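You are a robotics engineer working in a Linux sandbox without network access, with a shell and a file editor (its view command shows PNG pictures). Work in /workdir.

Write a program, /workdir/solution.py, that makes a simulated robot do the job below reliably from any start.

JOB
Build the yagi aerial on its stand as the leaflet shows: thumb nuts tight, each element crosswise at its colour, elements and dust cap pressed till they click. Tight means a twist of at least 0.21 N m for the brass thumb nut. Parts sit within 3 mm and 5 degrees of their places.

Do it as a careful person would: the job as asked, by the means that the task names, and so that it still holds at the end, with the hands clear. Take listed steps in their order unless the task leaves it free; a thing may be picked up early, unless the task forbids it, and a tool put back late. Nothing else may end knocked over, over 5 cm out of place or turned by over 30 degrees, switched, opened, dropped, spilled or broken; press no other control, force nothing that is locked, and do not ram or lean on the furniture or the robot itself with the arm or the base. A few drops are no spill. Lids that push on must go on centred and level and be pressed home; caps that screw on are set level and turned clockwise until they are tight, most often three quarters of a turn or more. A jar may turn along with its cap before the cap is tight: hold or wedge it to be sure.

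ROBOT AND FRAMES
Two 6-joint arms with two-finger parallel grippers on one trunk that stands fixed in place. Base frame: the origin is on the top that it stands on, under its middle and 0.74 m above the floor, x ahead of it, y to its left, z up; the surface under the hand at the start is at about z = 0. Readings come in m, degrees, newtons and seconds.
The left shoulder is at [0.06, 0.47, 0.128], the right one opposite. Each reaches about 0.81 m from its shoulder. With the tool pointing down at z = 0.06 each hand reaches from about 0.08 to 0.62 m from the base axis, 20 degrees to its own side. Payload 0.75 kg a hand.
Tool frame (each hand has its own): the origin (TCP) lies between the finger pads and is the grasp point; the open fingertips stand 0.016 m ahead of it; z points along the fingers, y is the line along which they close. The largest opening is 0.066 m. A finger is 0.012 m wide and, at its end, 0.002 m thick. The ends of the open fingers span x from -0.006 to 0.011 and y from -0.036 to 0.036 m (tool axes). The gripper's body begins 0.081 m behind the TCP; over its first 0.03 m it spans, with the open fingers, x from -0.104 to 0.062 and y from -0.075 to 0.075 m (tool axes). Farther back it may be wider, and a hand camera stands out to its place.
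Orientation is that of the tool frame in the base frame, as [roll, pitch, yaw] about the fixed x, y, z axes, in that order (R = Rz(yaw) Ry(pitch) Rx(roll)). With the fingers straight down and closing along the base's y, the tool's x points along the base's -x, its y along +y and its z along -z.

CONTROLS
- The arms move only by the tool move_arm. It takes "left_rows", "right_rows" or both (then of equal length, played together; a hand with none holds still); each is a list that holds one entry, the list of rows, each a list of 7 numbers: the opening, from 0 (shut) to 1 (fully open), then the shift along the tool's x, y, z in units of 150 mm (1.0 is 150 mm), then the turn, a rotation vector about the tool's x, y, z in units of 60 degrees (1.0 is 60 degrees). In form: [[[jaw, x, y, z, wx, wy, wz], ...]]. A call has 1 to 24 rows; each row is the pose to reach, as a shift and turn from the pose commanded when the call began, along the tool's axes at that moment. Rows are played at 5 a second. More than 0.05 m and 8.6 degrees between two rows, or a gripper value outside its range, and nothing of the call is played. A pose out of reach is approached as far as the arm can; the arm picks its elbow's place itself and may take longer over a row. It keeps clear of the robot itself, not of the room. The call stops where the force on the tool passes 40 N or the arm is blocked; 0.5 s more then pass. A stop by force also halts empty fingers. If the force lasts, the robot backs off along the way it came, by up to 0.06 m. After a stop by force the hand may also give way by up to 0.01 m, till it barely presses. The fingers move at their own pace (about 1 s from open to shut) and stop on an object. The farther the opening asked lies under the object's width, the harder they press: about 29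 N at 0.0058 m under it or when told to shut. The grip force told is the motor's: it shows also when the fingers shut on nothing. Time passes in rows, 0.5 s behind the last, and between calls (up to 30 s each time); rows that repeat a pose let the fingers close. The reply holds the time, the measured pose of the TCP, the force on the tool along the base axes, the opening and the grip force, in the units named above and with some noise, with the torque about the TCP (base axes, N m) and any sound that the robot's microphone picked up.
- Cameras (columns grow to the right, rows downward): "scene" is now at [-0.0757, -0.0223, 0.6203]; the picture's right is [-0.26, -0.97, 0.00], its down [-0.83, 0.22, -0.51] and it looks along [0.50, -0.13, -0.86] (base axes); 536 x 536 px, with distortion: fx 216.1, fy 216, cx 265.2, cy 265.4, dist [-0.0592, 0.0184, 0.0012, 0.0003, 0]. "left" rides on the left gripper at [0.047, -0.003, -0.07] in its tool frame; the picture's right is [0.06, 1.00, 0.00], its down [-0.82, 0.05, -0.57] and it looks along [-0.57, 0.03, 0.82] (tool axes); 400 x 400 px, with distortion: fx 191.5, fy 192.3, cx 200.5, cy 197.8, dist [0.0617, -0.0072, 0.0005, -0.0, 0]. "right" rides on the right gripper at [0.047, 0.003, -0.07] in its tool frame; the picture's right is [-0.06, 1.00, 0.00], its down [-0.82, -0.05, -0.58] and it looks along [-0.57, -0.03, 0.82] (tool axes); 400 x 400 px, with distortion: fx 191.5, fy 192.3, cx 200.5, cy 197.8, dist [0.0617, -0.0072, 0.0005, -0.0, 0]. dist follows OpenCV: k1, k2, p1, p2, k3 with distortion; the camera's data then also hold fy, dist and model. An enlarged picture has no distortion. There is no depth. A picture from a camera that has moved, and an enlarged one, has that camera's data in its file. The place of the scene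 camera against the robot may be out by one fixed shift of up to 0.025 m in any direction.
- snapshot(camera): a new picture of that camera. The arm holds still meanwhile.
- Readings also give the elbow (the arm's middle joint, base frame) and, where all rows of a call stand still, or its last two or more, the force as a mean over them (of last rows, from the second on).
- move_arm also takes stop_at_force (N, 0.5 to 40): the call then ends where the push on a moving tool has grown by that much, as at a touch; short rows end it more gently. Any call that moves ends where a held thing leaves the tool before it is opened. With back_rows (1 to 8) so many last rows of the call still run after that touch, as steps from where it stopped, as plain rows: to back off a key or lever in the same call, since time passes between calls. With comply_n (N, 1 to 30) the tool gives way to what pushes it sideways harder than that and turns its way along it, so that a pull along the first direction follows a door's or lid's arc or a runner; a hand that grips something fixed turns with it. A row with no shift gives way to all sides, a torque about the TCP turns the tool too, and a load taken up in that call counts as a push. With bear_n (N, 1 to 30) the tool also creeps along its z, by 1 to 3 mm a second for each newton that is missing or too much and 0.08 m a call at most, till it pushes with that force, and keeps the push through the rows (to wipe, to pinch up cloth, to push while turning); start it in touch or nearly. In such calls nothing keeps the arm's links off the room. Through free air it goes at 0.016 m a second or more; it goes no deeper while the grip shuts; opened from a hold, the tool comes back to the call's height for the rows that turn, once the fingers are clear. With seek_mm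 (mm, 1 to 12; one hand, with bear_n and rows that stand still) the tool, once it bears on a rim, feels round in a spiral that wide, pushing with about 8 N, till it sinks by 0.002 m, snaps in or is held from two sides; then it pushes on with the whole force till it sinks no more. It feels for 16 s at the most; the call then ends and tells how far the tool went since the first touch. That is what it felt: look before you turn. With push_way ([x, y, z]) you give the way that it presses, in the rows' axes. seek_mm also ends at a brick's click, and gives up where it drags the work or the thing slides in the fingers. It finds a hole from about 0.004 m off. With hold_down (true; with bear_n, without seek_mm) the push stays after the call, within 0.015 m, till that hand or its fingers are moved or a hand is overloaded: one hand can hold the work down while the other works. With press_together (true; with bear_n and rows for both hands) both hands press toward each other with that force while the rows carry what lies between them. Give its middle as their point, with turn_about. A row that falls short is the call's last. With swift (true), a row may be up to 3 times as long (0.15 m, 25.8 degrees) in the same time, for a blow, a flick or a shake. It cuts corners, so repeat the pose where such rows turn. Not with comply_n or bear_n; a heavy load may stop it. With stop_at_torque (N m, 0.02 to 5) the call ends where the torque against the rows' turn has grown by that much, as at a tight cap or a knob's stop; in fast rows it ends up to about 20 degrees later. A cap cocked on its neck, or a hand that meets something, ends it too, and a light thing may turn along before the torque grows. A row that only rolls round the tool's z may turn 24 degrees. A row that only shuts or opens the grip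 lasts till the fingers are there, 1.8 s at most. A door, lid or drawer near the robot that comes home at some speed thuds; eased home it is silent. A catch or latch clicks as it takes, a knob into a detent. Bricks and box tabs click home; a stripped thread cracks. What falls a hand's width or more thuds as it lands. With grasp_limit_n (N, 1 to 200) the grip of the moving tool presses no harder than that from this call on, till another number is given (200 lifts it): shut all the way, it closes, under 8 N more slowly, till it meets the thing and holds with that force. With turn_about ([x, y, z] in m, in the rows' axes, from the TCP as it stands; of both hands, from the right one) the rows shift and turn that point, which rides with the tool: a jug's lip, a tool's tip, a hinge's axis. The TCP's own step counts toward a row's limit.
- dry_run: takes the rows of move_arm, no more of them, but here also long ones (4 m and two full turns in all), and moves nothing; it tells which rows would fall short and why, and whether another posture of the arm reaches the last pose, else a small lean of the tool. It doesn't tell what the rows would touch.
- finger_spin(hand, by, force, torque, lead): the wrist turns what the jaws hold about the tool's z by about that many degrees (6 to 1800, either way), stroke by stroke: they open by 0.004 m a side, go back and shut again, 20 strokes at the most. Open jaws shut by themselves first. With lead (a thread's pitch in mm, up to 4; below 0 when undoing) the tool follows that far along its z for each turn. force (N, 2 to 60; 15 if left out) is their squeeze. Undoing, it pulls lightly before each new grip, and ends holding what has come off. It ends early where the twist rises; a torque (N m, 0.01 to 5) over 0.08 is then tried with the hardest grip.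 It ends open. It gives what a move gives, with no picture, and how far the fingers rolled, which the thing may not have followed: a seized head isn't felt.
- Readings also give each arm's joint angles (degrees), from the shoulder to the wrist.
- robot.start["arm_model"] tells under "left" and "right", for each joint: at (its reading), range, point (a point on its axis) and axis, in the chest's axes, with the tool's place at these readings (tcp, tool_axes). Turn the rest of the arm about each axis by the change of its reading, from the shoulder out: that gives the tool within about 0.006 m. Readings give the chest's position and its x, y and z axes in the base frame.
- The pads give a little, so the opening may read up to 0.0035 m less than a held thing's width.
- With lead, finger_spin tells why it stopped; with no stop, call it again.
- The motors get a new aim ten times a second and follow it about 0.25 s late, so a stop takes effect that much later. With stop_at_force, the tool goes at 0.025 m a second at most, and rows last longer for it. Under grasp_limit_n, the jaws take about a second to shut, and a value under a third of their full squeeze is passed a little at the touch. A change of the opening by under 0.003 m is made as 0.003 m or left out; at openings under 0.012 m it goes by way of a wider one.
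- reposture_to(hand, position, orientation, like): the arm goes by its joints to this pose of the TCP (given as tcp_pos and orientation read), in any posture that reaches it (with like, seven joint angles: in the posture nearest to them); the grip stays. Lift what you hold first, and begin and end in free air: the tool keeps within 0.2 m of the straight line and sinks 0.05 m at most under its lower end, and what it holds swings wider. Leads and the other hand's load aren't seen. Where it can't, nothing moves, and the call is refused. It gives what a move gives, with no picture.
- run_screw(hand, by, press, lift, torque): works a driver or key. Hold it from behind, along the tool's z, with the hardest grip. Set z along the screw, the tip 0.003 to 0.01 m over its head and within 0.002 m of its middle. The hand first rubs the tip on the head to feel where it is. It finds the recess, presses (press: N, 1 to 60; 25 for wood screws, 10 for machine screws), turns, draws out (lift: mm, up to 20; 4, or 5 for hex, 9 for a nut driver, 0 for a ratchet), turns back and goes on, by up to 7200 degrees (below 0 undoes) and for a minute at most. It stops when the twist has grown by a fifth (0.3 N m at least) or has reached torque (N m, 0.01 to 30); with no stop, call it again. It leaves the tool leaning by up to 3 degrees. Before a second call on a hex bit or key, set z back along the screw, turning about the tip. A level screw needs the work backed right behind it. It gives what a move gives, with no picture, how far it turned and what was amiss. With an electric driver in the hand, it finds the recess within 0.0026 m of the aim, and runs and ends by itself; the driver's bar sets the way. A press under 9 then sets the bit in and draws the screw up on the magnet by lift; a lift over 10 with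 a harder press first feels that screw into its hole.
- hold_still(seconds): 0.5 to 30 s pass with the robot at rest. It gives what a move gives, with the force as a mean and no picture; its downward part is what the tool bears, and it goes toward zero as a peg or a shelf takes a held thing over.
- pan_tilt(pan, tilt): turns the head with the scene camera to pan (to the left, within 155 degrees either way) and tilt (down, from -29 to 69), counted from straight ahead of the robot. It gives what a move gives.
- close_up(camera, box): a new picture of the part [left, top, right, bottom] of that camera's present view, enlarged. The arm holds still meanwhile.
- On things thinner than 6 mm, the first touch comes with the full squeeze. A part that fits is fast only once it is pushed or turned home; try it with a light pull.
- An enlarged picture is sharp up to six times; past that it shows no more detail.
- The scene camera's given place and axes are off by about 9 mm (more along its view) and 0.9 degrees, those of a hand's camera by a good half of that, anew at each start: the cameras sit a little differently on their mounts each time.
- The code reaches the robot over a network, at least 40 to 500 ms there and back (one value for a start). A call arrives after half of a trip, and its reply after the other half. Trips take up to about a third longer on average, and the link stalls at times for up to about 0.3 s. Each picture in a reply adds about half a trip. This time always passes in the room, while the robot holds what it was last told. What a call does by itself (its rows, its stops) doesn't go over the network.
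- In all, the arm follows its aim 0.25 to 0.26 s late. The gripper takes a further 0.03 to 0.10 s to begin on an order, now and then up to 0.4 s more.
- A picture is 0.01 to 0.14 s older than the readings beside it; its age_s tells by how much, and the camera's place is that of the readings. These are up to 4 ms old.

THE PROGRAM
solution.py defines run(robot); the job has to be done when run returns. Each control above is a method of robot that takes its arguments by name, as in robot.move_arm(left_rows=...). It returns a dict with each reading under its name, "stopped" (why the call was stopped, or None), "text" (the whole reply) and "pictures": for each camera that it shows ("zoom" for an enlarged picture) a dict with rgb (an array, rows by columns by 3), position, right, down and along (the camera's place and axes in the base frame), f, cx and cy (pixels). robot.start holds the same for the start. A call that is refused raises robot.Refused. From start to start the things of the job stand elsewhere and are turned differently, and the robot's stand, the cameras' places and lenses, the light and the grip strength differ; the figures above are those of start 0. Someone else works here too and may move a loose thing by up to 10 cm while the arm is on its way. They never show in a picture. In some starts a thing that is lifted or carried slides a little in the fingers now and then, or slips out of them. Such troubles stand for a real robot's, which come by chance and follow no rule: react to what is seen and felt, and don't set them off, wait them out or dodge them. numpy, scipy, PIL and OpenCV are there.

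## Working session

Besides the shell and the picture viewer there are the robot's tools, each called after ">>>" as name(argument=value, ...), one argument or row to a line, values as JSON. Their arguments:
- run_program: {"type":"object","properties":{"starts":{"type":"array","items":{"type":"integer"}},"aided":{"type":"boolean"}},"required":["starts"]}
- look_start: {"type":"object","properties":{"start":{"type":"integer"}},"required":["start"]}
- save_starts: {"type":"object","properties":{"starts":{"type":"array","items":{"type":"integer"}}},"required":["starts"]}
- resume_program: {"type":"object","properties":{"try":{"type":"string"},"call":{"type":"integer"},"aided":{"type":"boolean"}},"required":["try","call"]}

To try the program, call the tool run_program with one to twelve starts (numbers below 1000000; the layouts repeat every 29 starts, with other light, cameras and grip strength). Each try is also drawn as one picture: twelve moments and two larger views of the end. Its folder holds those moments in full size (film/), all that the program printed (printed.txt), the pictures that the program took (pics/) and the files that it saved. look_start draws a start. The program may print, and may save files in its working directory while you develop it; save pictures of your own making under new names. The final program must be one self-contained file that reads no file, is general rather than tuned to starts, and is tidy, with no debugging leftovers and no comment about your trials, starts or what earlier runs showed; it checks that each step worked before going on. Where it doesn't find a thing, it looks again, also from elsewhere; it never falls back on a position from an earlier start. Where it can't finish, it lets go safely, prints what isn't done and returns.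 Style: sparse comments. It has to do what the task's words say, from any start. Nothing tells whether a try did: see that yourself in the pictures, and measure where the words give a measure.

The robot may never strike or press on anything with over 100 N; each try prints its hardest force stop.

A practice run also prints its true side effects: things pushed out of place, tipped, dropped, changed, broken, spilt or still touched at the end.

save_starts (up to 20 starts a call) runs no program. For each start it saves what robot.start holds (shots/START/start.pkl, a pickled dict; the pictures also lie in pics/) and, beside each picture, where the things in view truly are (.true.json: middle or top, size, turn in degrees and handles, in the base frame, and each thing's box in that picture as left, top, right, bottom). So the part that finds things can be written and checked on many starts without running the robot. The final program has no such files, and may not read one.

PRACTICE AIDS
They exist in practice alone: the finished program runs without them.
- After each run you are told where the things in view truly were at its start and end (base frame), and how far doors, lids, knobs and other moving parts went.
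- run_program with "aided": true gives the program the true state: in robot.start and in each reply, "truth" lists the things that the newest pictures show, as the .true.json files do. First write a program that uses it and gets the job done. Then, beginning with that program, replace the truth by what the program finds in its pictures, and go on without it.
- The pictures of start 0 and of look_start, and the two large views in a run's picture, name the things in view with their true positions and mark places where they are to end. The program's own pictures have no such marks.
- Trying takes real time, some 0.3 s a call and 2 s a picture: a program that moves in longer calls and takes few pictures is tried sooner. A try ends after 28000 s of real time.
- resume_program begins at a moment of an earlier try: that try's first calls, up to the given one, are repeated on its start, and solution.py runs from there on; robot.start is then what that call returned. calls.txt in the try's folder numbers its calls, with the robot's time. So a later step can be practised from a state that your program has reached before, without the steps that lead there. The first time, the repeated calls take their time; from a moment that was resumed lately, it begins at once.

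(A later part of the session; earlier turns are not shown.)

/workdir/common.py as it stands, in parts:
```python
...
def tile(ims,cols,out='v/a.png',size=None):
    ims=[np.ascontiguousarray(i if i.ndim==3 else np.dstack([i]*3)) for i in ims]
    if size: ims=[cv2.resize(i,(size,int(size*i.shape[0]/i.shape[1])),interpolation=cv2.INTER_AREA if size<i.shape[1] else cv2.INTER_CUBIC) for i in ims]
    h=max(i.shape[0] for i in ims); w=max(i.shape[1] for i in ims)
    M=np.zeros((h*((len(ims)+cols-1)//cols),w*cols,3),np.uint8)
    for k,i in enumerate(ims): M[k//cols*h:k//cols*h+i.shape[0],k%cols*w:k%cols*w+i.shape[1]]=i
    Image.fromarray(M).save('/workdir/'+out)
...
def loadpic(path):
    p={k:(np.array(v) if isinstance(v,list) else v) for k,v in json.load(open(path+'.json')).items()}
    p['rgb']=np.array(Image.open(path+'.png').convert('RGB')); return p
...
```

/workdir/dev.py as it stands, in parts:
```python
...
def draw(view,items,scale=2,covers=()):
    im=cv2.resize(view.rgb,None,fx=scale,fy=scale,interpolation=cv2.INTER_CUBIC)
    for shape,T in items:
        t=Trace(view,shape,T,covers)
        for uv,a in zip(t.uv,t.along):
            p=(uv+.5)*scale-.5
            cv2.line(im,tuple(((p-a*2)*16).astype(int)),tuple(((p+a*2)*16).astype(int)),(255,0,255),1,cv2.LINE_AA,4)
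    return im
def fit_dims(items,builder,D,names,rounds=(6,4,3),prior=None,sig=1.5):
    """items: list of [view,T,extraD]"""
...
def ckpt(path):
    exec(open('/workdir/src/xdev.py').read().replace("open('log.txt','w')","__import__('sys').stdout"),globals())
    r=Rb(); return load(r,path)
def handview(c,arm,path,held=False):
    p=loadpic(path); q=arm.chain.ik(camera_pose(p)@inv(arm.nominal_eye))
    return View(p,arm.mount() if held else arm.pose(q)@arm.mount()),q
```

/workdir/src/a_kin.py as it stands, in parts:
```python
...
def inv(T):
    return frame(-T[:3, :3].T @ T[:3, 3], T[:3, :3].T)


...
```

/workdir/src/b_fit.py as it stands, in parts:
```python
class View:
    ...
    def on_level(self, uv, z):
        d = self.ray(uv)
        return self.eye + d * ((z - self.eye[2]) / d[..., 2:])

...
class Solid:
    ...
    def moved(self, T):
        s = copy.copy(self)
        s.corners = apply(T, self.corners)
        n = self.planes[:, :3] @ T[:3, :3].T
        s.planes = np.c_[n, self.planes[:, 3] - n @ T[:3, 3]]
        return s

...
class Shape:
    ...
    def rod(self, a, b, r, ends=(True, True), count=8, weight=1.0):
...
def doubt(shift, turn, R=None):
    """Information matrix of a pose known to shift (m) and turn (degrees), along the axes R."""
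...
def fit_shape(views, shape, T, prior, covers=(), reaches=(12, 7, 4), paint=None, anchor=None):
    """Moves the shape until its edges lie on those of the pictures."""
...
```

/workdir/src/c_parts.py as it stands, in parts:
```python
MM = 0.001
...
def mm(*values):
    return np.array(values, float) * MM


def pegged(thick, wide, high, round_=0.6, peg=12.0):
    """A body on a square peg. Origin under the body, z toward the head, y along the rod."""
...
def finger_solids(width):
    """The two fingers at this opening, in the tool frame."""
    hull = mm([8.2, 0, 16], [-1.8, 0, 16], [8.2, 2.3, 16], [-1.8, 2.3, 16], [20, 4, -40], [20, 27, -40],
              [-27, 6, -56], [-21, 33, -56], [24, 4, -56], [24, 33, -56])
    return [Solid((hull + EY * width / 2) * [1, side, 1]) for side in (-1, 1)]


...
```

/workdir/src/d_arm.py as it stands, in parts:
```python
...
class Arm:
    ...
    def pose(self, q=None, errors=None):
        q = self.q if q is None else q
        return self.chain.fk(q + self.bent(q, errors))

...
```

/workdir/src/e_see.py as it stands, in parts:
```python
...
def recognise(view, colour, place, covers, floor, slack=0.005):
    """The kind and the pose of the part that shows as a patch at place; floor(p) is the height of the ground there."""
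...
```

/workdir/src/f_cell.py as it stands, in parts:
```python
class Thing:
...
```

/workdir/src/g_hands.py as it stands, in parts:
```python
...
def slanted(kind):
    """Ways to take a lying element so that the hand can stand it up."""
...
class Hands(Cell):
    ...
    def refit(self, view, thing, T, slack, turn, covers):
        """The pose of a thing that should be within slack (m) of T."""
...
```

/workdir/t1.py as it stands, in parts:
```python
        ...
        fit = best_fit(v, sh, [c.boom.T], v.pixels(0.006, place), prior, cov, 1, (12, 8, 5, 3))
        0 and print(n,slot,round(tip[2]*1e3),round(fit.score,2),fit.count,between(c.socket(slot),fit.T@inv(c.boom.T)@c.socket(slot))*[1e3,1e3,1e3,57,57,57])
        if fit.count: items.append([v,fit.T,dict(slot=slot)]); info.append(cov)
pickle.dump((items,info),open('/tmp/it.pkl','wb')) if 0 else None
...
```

View /workdir/v/a.png

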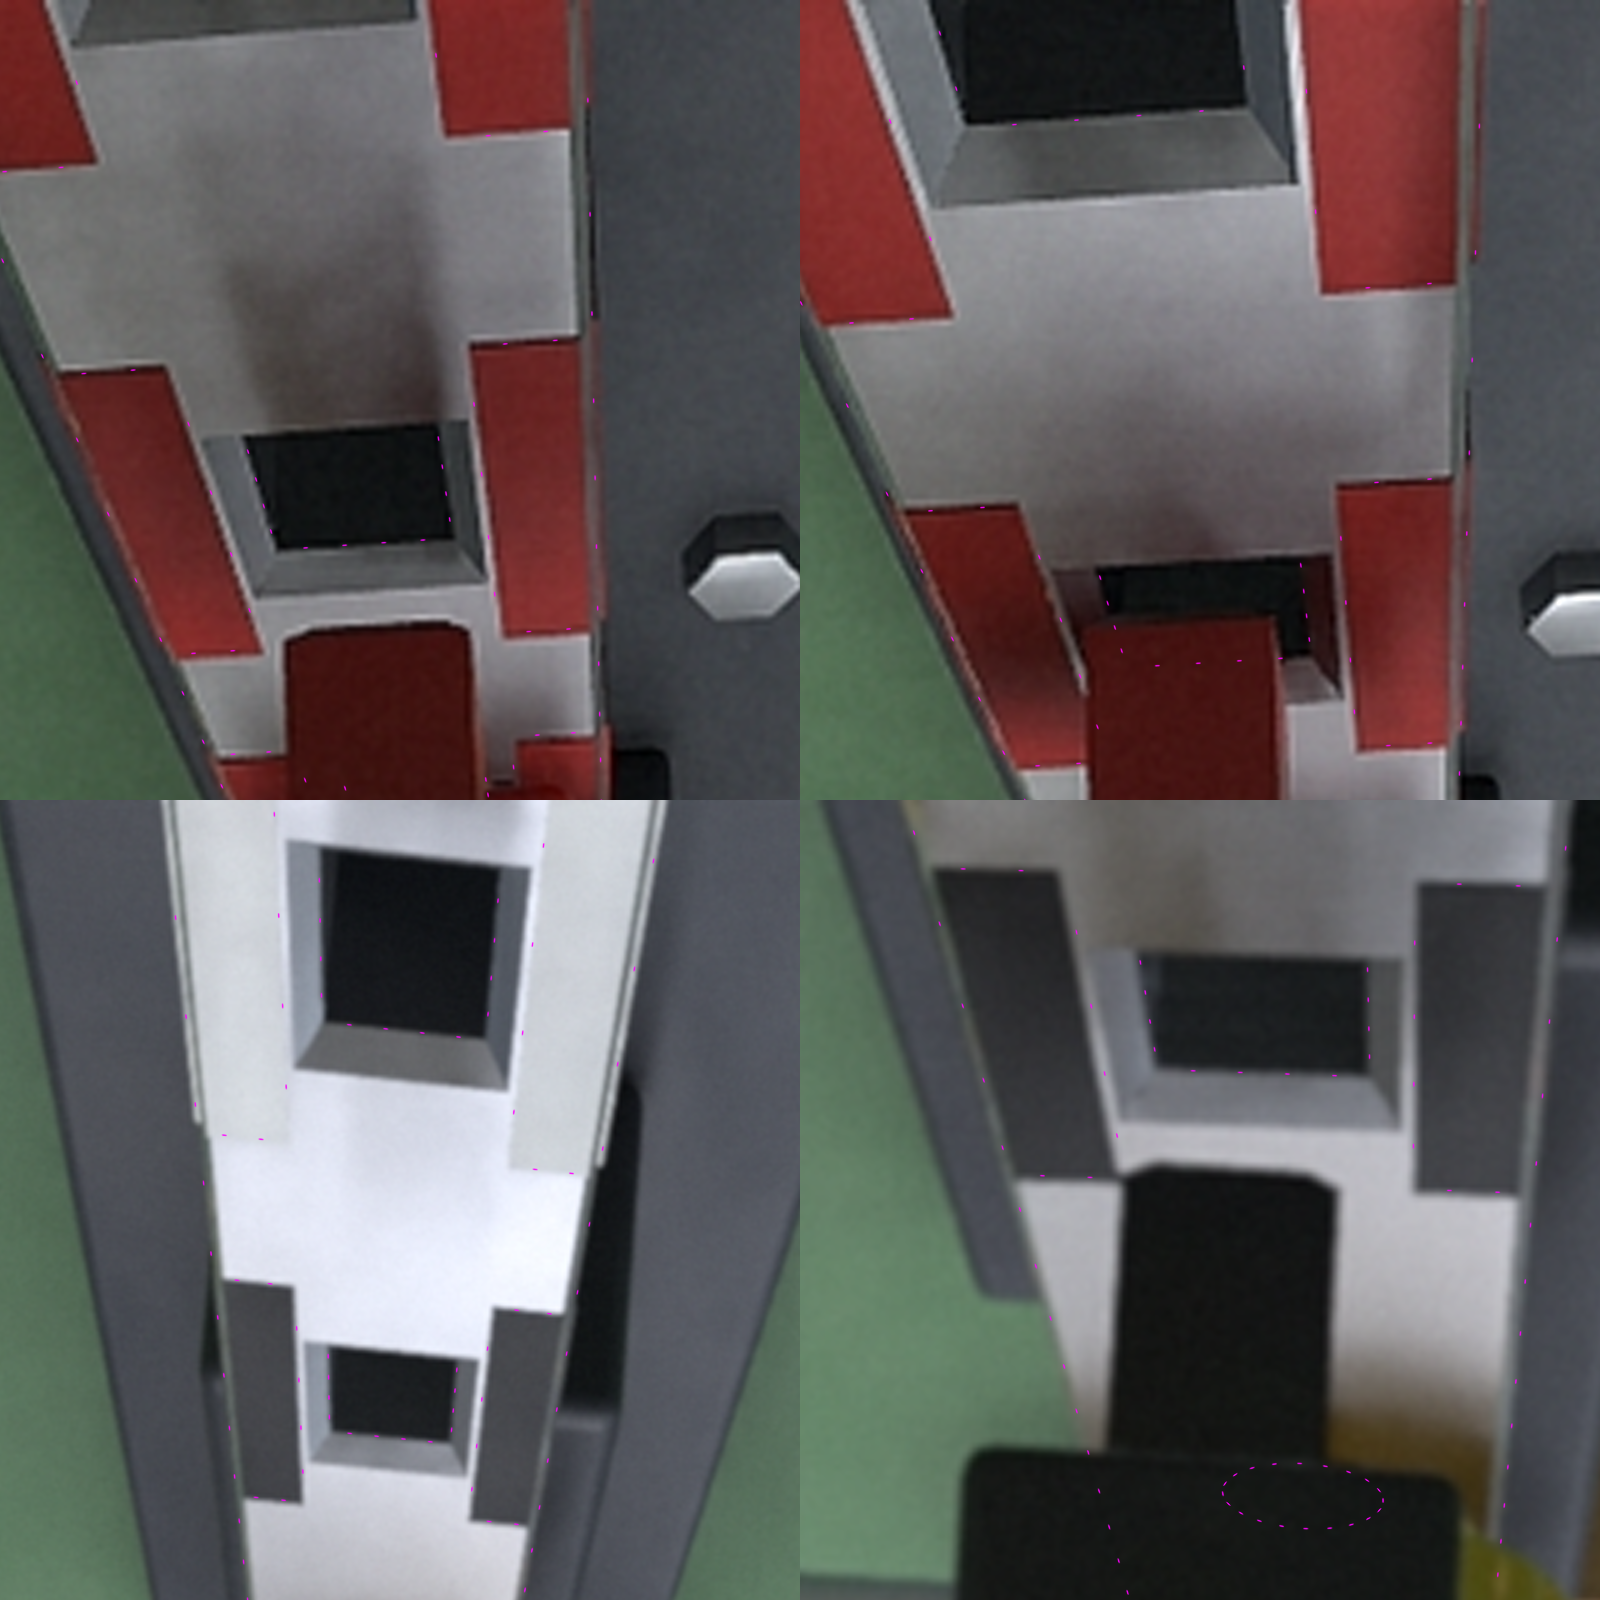

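```bash
cd /workdir; sed -i 's/^        items.append(\[v,fit.T,dict(slot=slot)\]); info.append(cov)/        if fit.count: items.append([v,fit.T,dict(slot=slot)]); info.append(cov)/; s/^        print(n,slot,round/        0 and print(n,slot,round/' t1.py; python3 t1.py
```

```text
{'rim': (5.61, 0.01), 'hole': (4.21, 0.02), 'deep': (1.44, 0.03), 'mark': (10.1, 0.01), 'inner': (6.15, 0.02), 'proud': (0.06, 0.01)}
[ 0.35  0.85  0.36  0.53 -0.15 -0.06]
[ 0.59 -0.13  0.96  0.42 -0.18 -0.18]
[ 0.32 -0.19  1.39  0.31 -0.23 -0.2 ]
[0.69 0.52 0.56 0.36 0.07 0.05]
[ 0.53  0.61  0.66  0.54 -0.09  0.04]
[ 0.46 -0.57  1.43  0.17 -0.23 -0.17]
[ 0.28 -0.44  1.56  0.2  -0.23 -0.15]
[0.61 0.33 1.05 0.46 0.1  0.17]
[ 0.55 -0.12  1.24  0.33 -0.1  -0.05]
[ 0.57 -0.08  1.12  0.44 -0.16 -0.05]
[ 0.63 -0.19  1.03  0.51 -0.19 -0.14]
[ 0.91 -0.27  1.48  0.36 -0.23 -0.19]
[ 0.77  0.11  1.02  0.41 -0.23 -0.14]
[ 0.67 -0.57  1.36  0.21  0.17  0.27]
[ 0.69 -0.26  1.42  0.27 -0.17 -0.16]
[ 0.55  0.04  0.91  0.32 -0.2  -0.16]
[ 0.58  0.07  1.18  0.45 -0.26 -0.11]
[ 0.67  0.91  0.41  0.46 -0.19 -0.11]
[ 0.74  0.96  0.28  0.83 -0.05 -0.01]
[ 0.58  0.09  1.    0.51 -0.31 -0.19]
[ 0.74  0.1   0.87  0.5  -0.19 -0.16]
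[ 0.71  0.16  0.65  0.68 -0.28 -0.18]
[ 0.66 -0.06  1.    0.41 -0.21 -0.15]
[ 0.47  0.16  0.75  0.41 -0.26 -0.12]
[-3.23 -0.91  5.19  0.51  0.33  0.55]
[-3.13 -0.88  4.65  0.56  0.32  0.51]
[-3.18 -1.24  5.3   0.06  0.29  0.41]
[-3.18 -1.38  5.08  0.48  0.25  0.45]
[-3.19 -1.06  4.89  0.54  0.26  0.5 ]
[-3.09 -1.1   5.    0.35  0.37  0.51]
[-3.3  -1.05  4.97  0.64  0.3   0.6 ]
[-3.13 -0.7   4.93  0.42  0.29  0.48]
[-2.96 -0.97  5.19  0.25  0.33  0.53]
```

View /workdir/v/a.png

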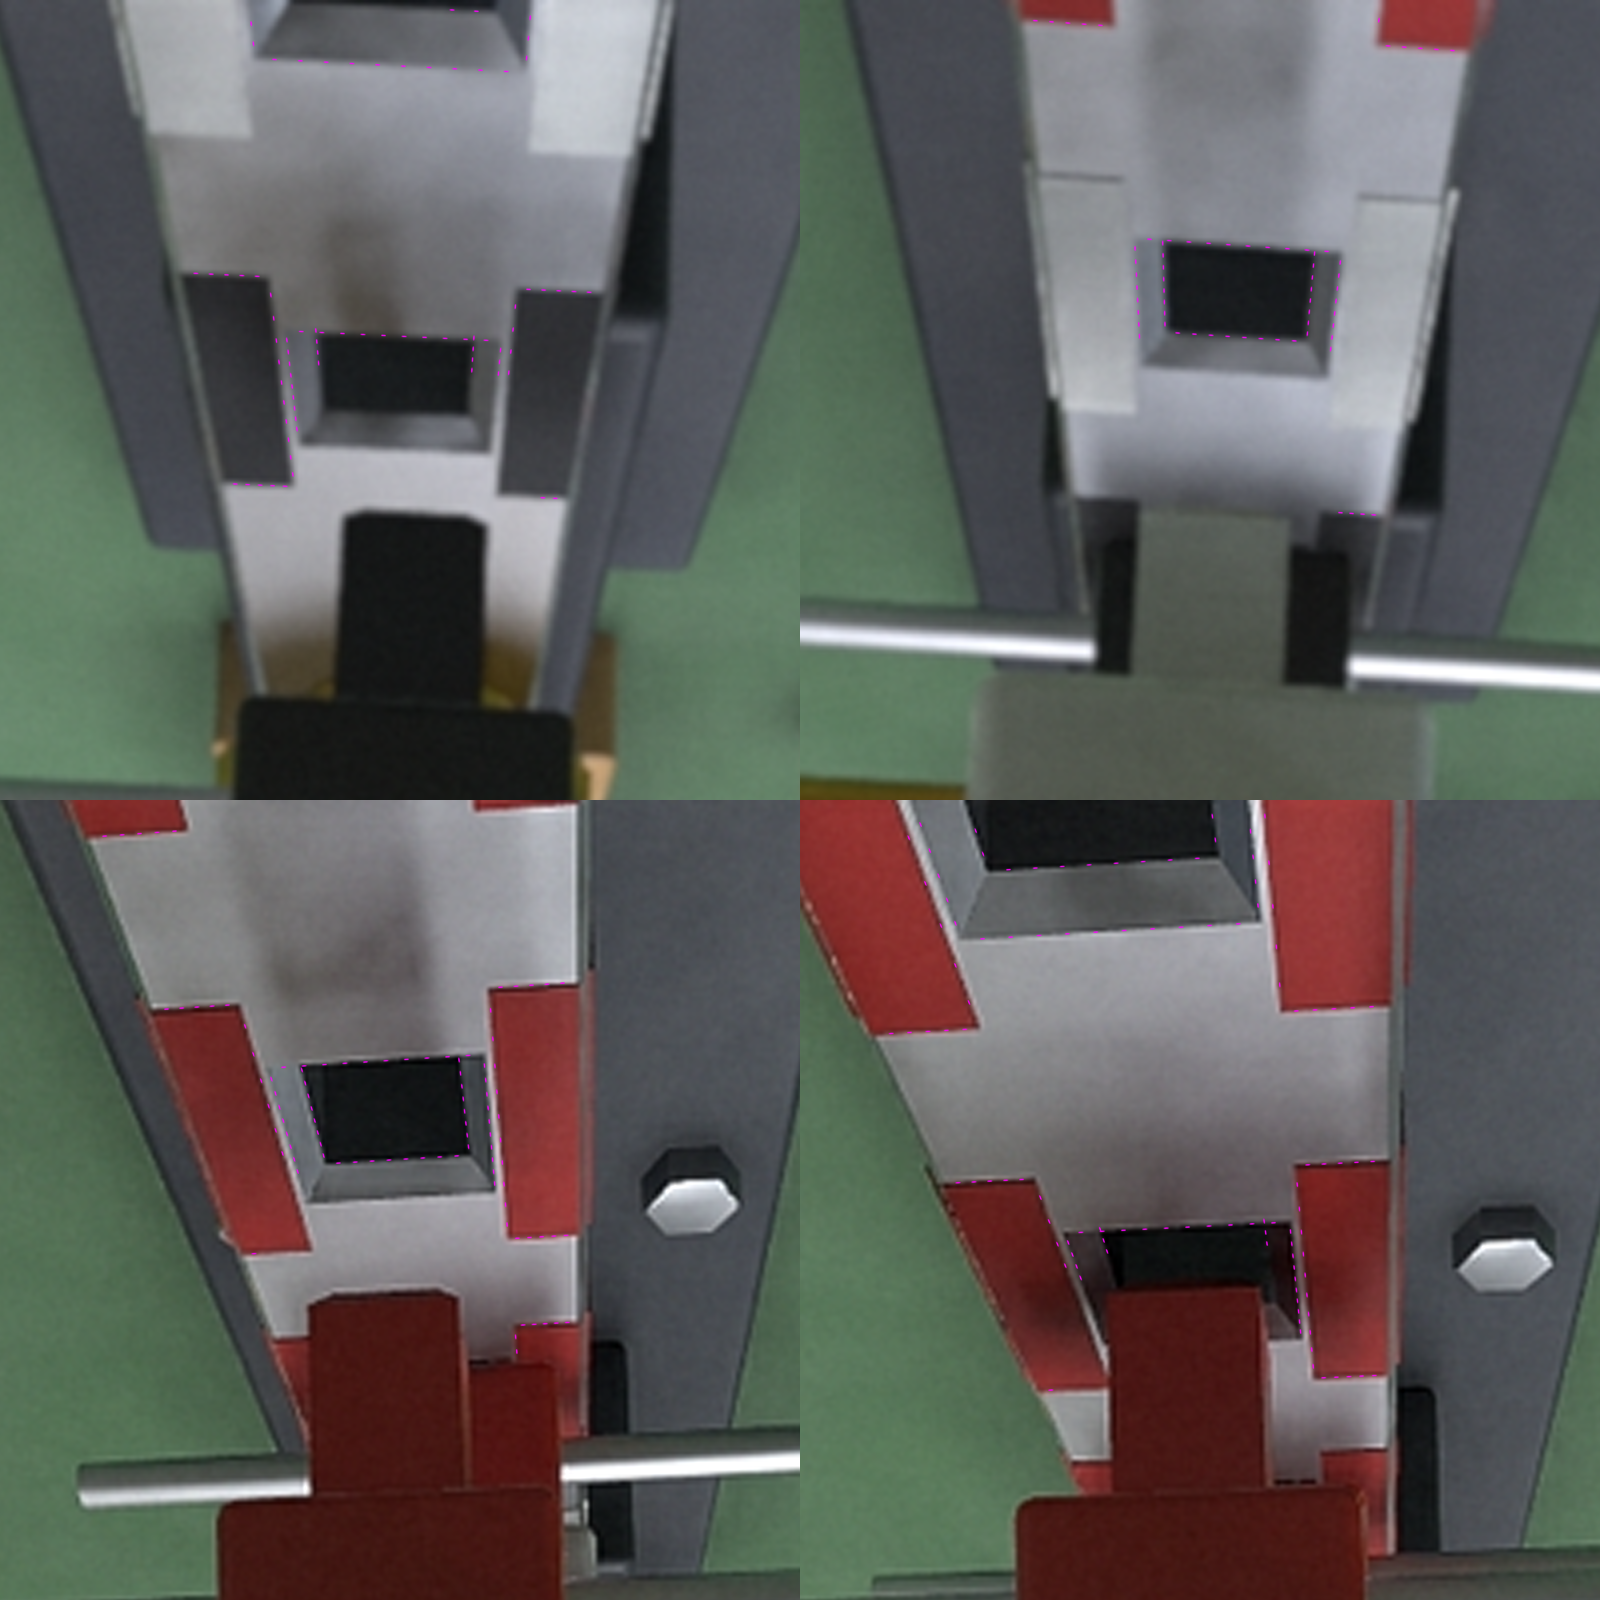

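```bash
cd /workdir; cat > t1.py <<'E'
from dev import *
import dev
c=ckpt('runs/029_start1/ck_e0.pkl'); arm=c.arms[0]
def build(wide=24.0, high=21.0, level=9.01, bend=4.51, span=60.01, r=1.5, plug=5.0, top=31.0, peg=12.0,thick=16.0,round_=1.4):
    s = pegged(thick, wide, high, round_, peg)
    s.rod(mm(0, 0, high), mm(0, 0, top), plug * MM, (False, True), count=16)
    for side in (-1, 1):
        arc = [mm(0, side * (span / 2 - r - bend + bend * math.sin(a)), level + bend * math.cos(a)) for a in np.linspace(0, math.pi, 5)]
        wire = [mm(0, side * wide / 2, level + bend), *arc, mm(0, side * wide / 2, level - bend)]
        for a, b in zip(wire, wire[1:]):
            s.rod(a, b, r * MM, (False, False), weight=0.7)
    return s
F=[f[:-4] for f in sorted(glob.glob('runs/029_start1/pics/*_zoom.png')) if 397<=int(f.split('/')[-1][:3])<=462]
print([f.split('/')[-1][:3] for f in F])
tile([loadpic(f)['rgb'] for f in F[:12]],4)
E
python3 t1.py
```

```text
['397', '399', '401', '406', '408', '415', '417', '426', '428', '430', '436', '438', '440', '444', '446', '448', '456', '460']
```

View /workdir/v/a.png

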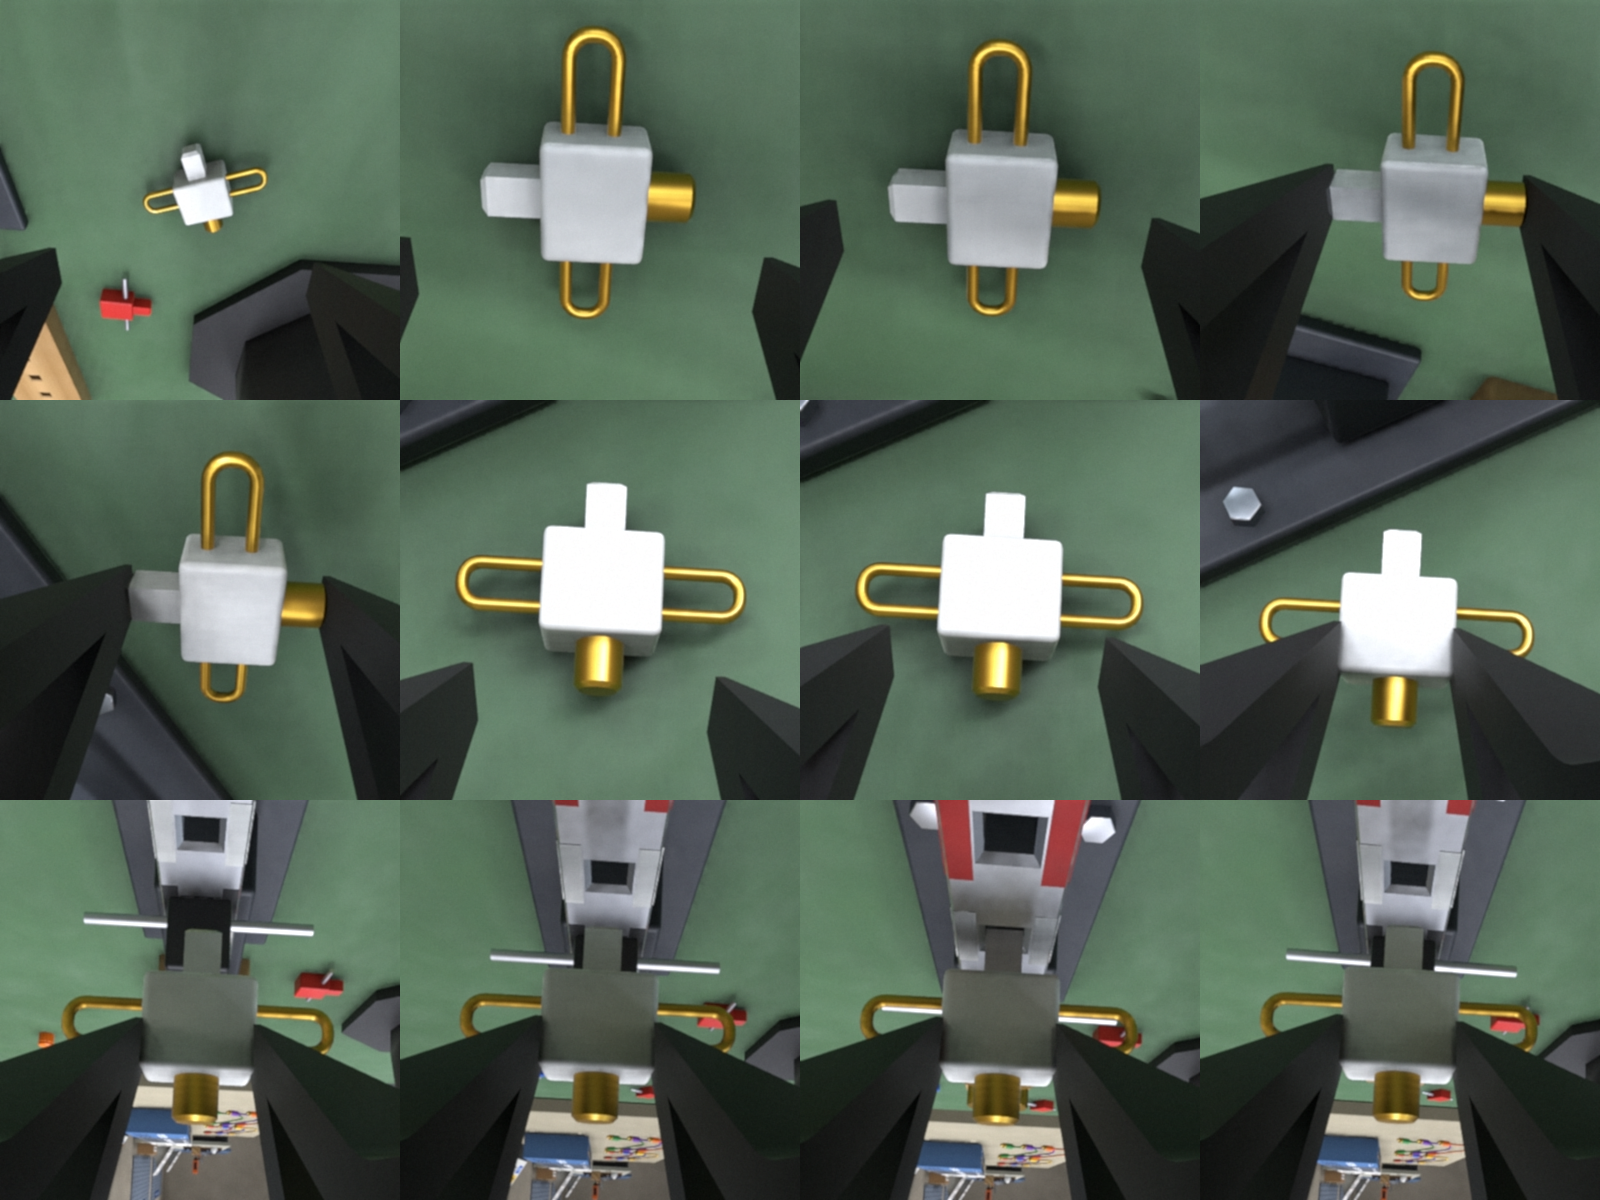

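```bash
cd /workdir; sed -i '/^print(\[f.split/,$d' t1.py; cat >> t1.py <<'E'
items=[];COV={}
for n in (399,401,415,417,426,428,430,438,440,446):
    v,q=handview(c,arm,f'runs/029_start1/pics/{n}_zoom')
    cov=[s.moved(arm.pose(q)) for s in finger_solids(.056 if n<410 else .038 if n<420 else .023)]
    if n<420:
        k,fit=recognise(v,'white',v.on_level((200,200),.01),cov,lambda p:0.0); T=fit.T
    else:
        T=arm.pose(q)@inv(slanted('white')[0].T)
    fit=c.refit(v,Thing('white',T,build()),T,.004,4,cov); COV[id(v)]=cov
    items.append([v,fit.T,{}]); print(n,fit.score)
T0=dev.Trace
class Tr(T0):
    def __init__(s,view,shape,T,covers=()): T0.__init__(s,view,shape,T,COV.get(id(view),()))
dev.Trace=Tr
D=fit_dims(items,build,{},['level','bend','span','r','plug','top','peg','high'],rounds=(5,4,3,3))
D=fit_dims(items,build,{},['level','bend','span','r','plug'],rounds=(5,4,3,3))
for it,n in zip(items,(399,401,415,417,426,428,430,438,440,446)):
    v,q=handview(c,arm,f'runs/029_start1/pics/{n}_zoom')
    H=inv(arm.pose(q))@it[1]; print(n,fit_shape([v],build(**D),it[1],doubt(.002,3),COV[id(it[0])],(5,3)).score,it[1][2]*[57,57,57,1e3],H[:3,3]*1e3,H[:3,1]*57,math.degrees(math.atan2(H[0,2],H[2,2])))
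tile([dev.draw(it[0],[(build(**D),it[1])],2) for it in (items[0],items[2],items[4],items[6])],2)
E
python3 t1.py
```

```text
399 0.544542206668115
401 0.5319655824668148
415 0.47412315744623384
417 0.5020190922159791
426 0.5511726487483759
428 0.5407387506411496
430 0.5302834038183856
438 0.5661214913959395
440 0.4996024741958896
446 0.5256167812724972
{'level': (8.96, 0.04), 'bend': (4.41, 0.02), 'span': (60.7, 0.1), 'r': (1.15, 0.01), 'plug': (4.9, 0.02), 'top': (30.44, 0.07), 'peg': (12.13, 0.05), 'high': (20.81, 0.06)}
{'level': (9.16, 0.02), 'bend': (4.41, 0.02), 'span': (60.84, 0.07), 'r': (1.15, 0.01), 'plug': (4.92, 0.02)}
399 0.6073931863045016 [-57.    -0.33  -0.31   9.74] [  5.43 -10.32  48.64] [56.96  0.01 -2.01] 1.8749886610163502
401 0.6133270347674994 [-57.    -0.3   -0.37  10.03] [ 2.98 -9.74 32.63] [56.96  0.   -2.17] 1.8696922837997152
415 0.6134542809522705 [-56.75  -0.11  -5.31   9.72] [15.99  0.33 60.25] [-0.11 57.    0.37] -124.36616153879879
417 0.6307430122976747 [-56.68  -0.17  -6.05   9.5 ] [13.61  0.04 43.06] [-0.18 57.    0.32] -125.98014408524197
426 0.4879573649638352 [-56.83   0.07  -4.44  38.89] [11.69  0.27 27.38] [ 0.   57.   -0.16] -125.84441229436025
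428 0.5483135704806296 [-2.13 -0.03 56.96 96.17] [11.61  0.24 27.09] [-0.03 57.   -0.01] -128.98517205127234
430 0.53636462566522 [-3.95 -0.5  56.86 86.84] [11.46  0.26 27.41] [ 0.01 57.   -0.  ] -130.23533027830882
438 0.538963614366379 [-4.53 -0.89 56.81 86.23] [11.5   0.24 27.31] [-0.03 57.    0.06] -130.13610932461216
440 0.5388749780687595 [-3.92 -0.19 56.86 83.37] [11.53  0.24 27.27] [-0.   57.    0.04] -130.10586401023292
446 0.5373427220508589 [-3.5  -0.32 56.89 85.39] [11.43  0.22 27.47] [-0.02 57.    0.08] -130.36413286924426
```

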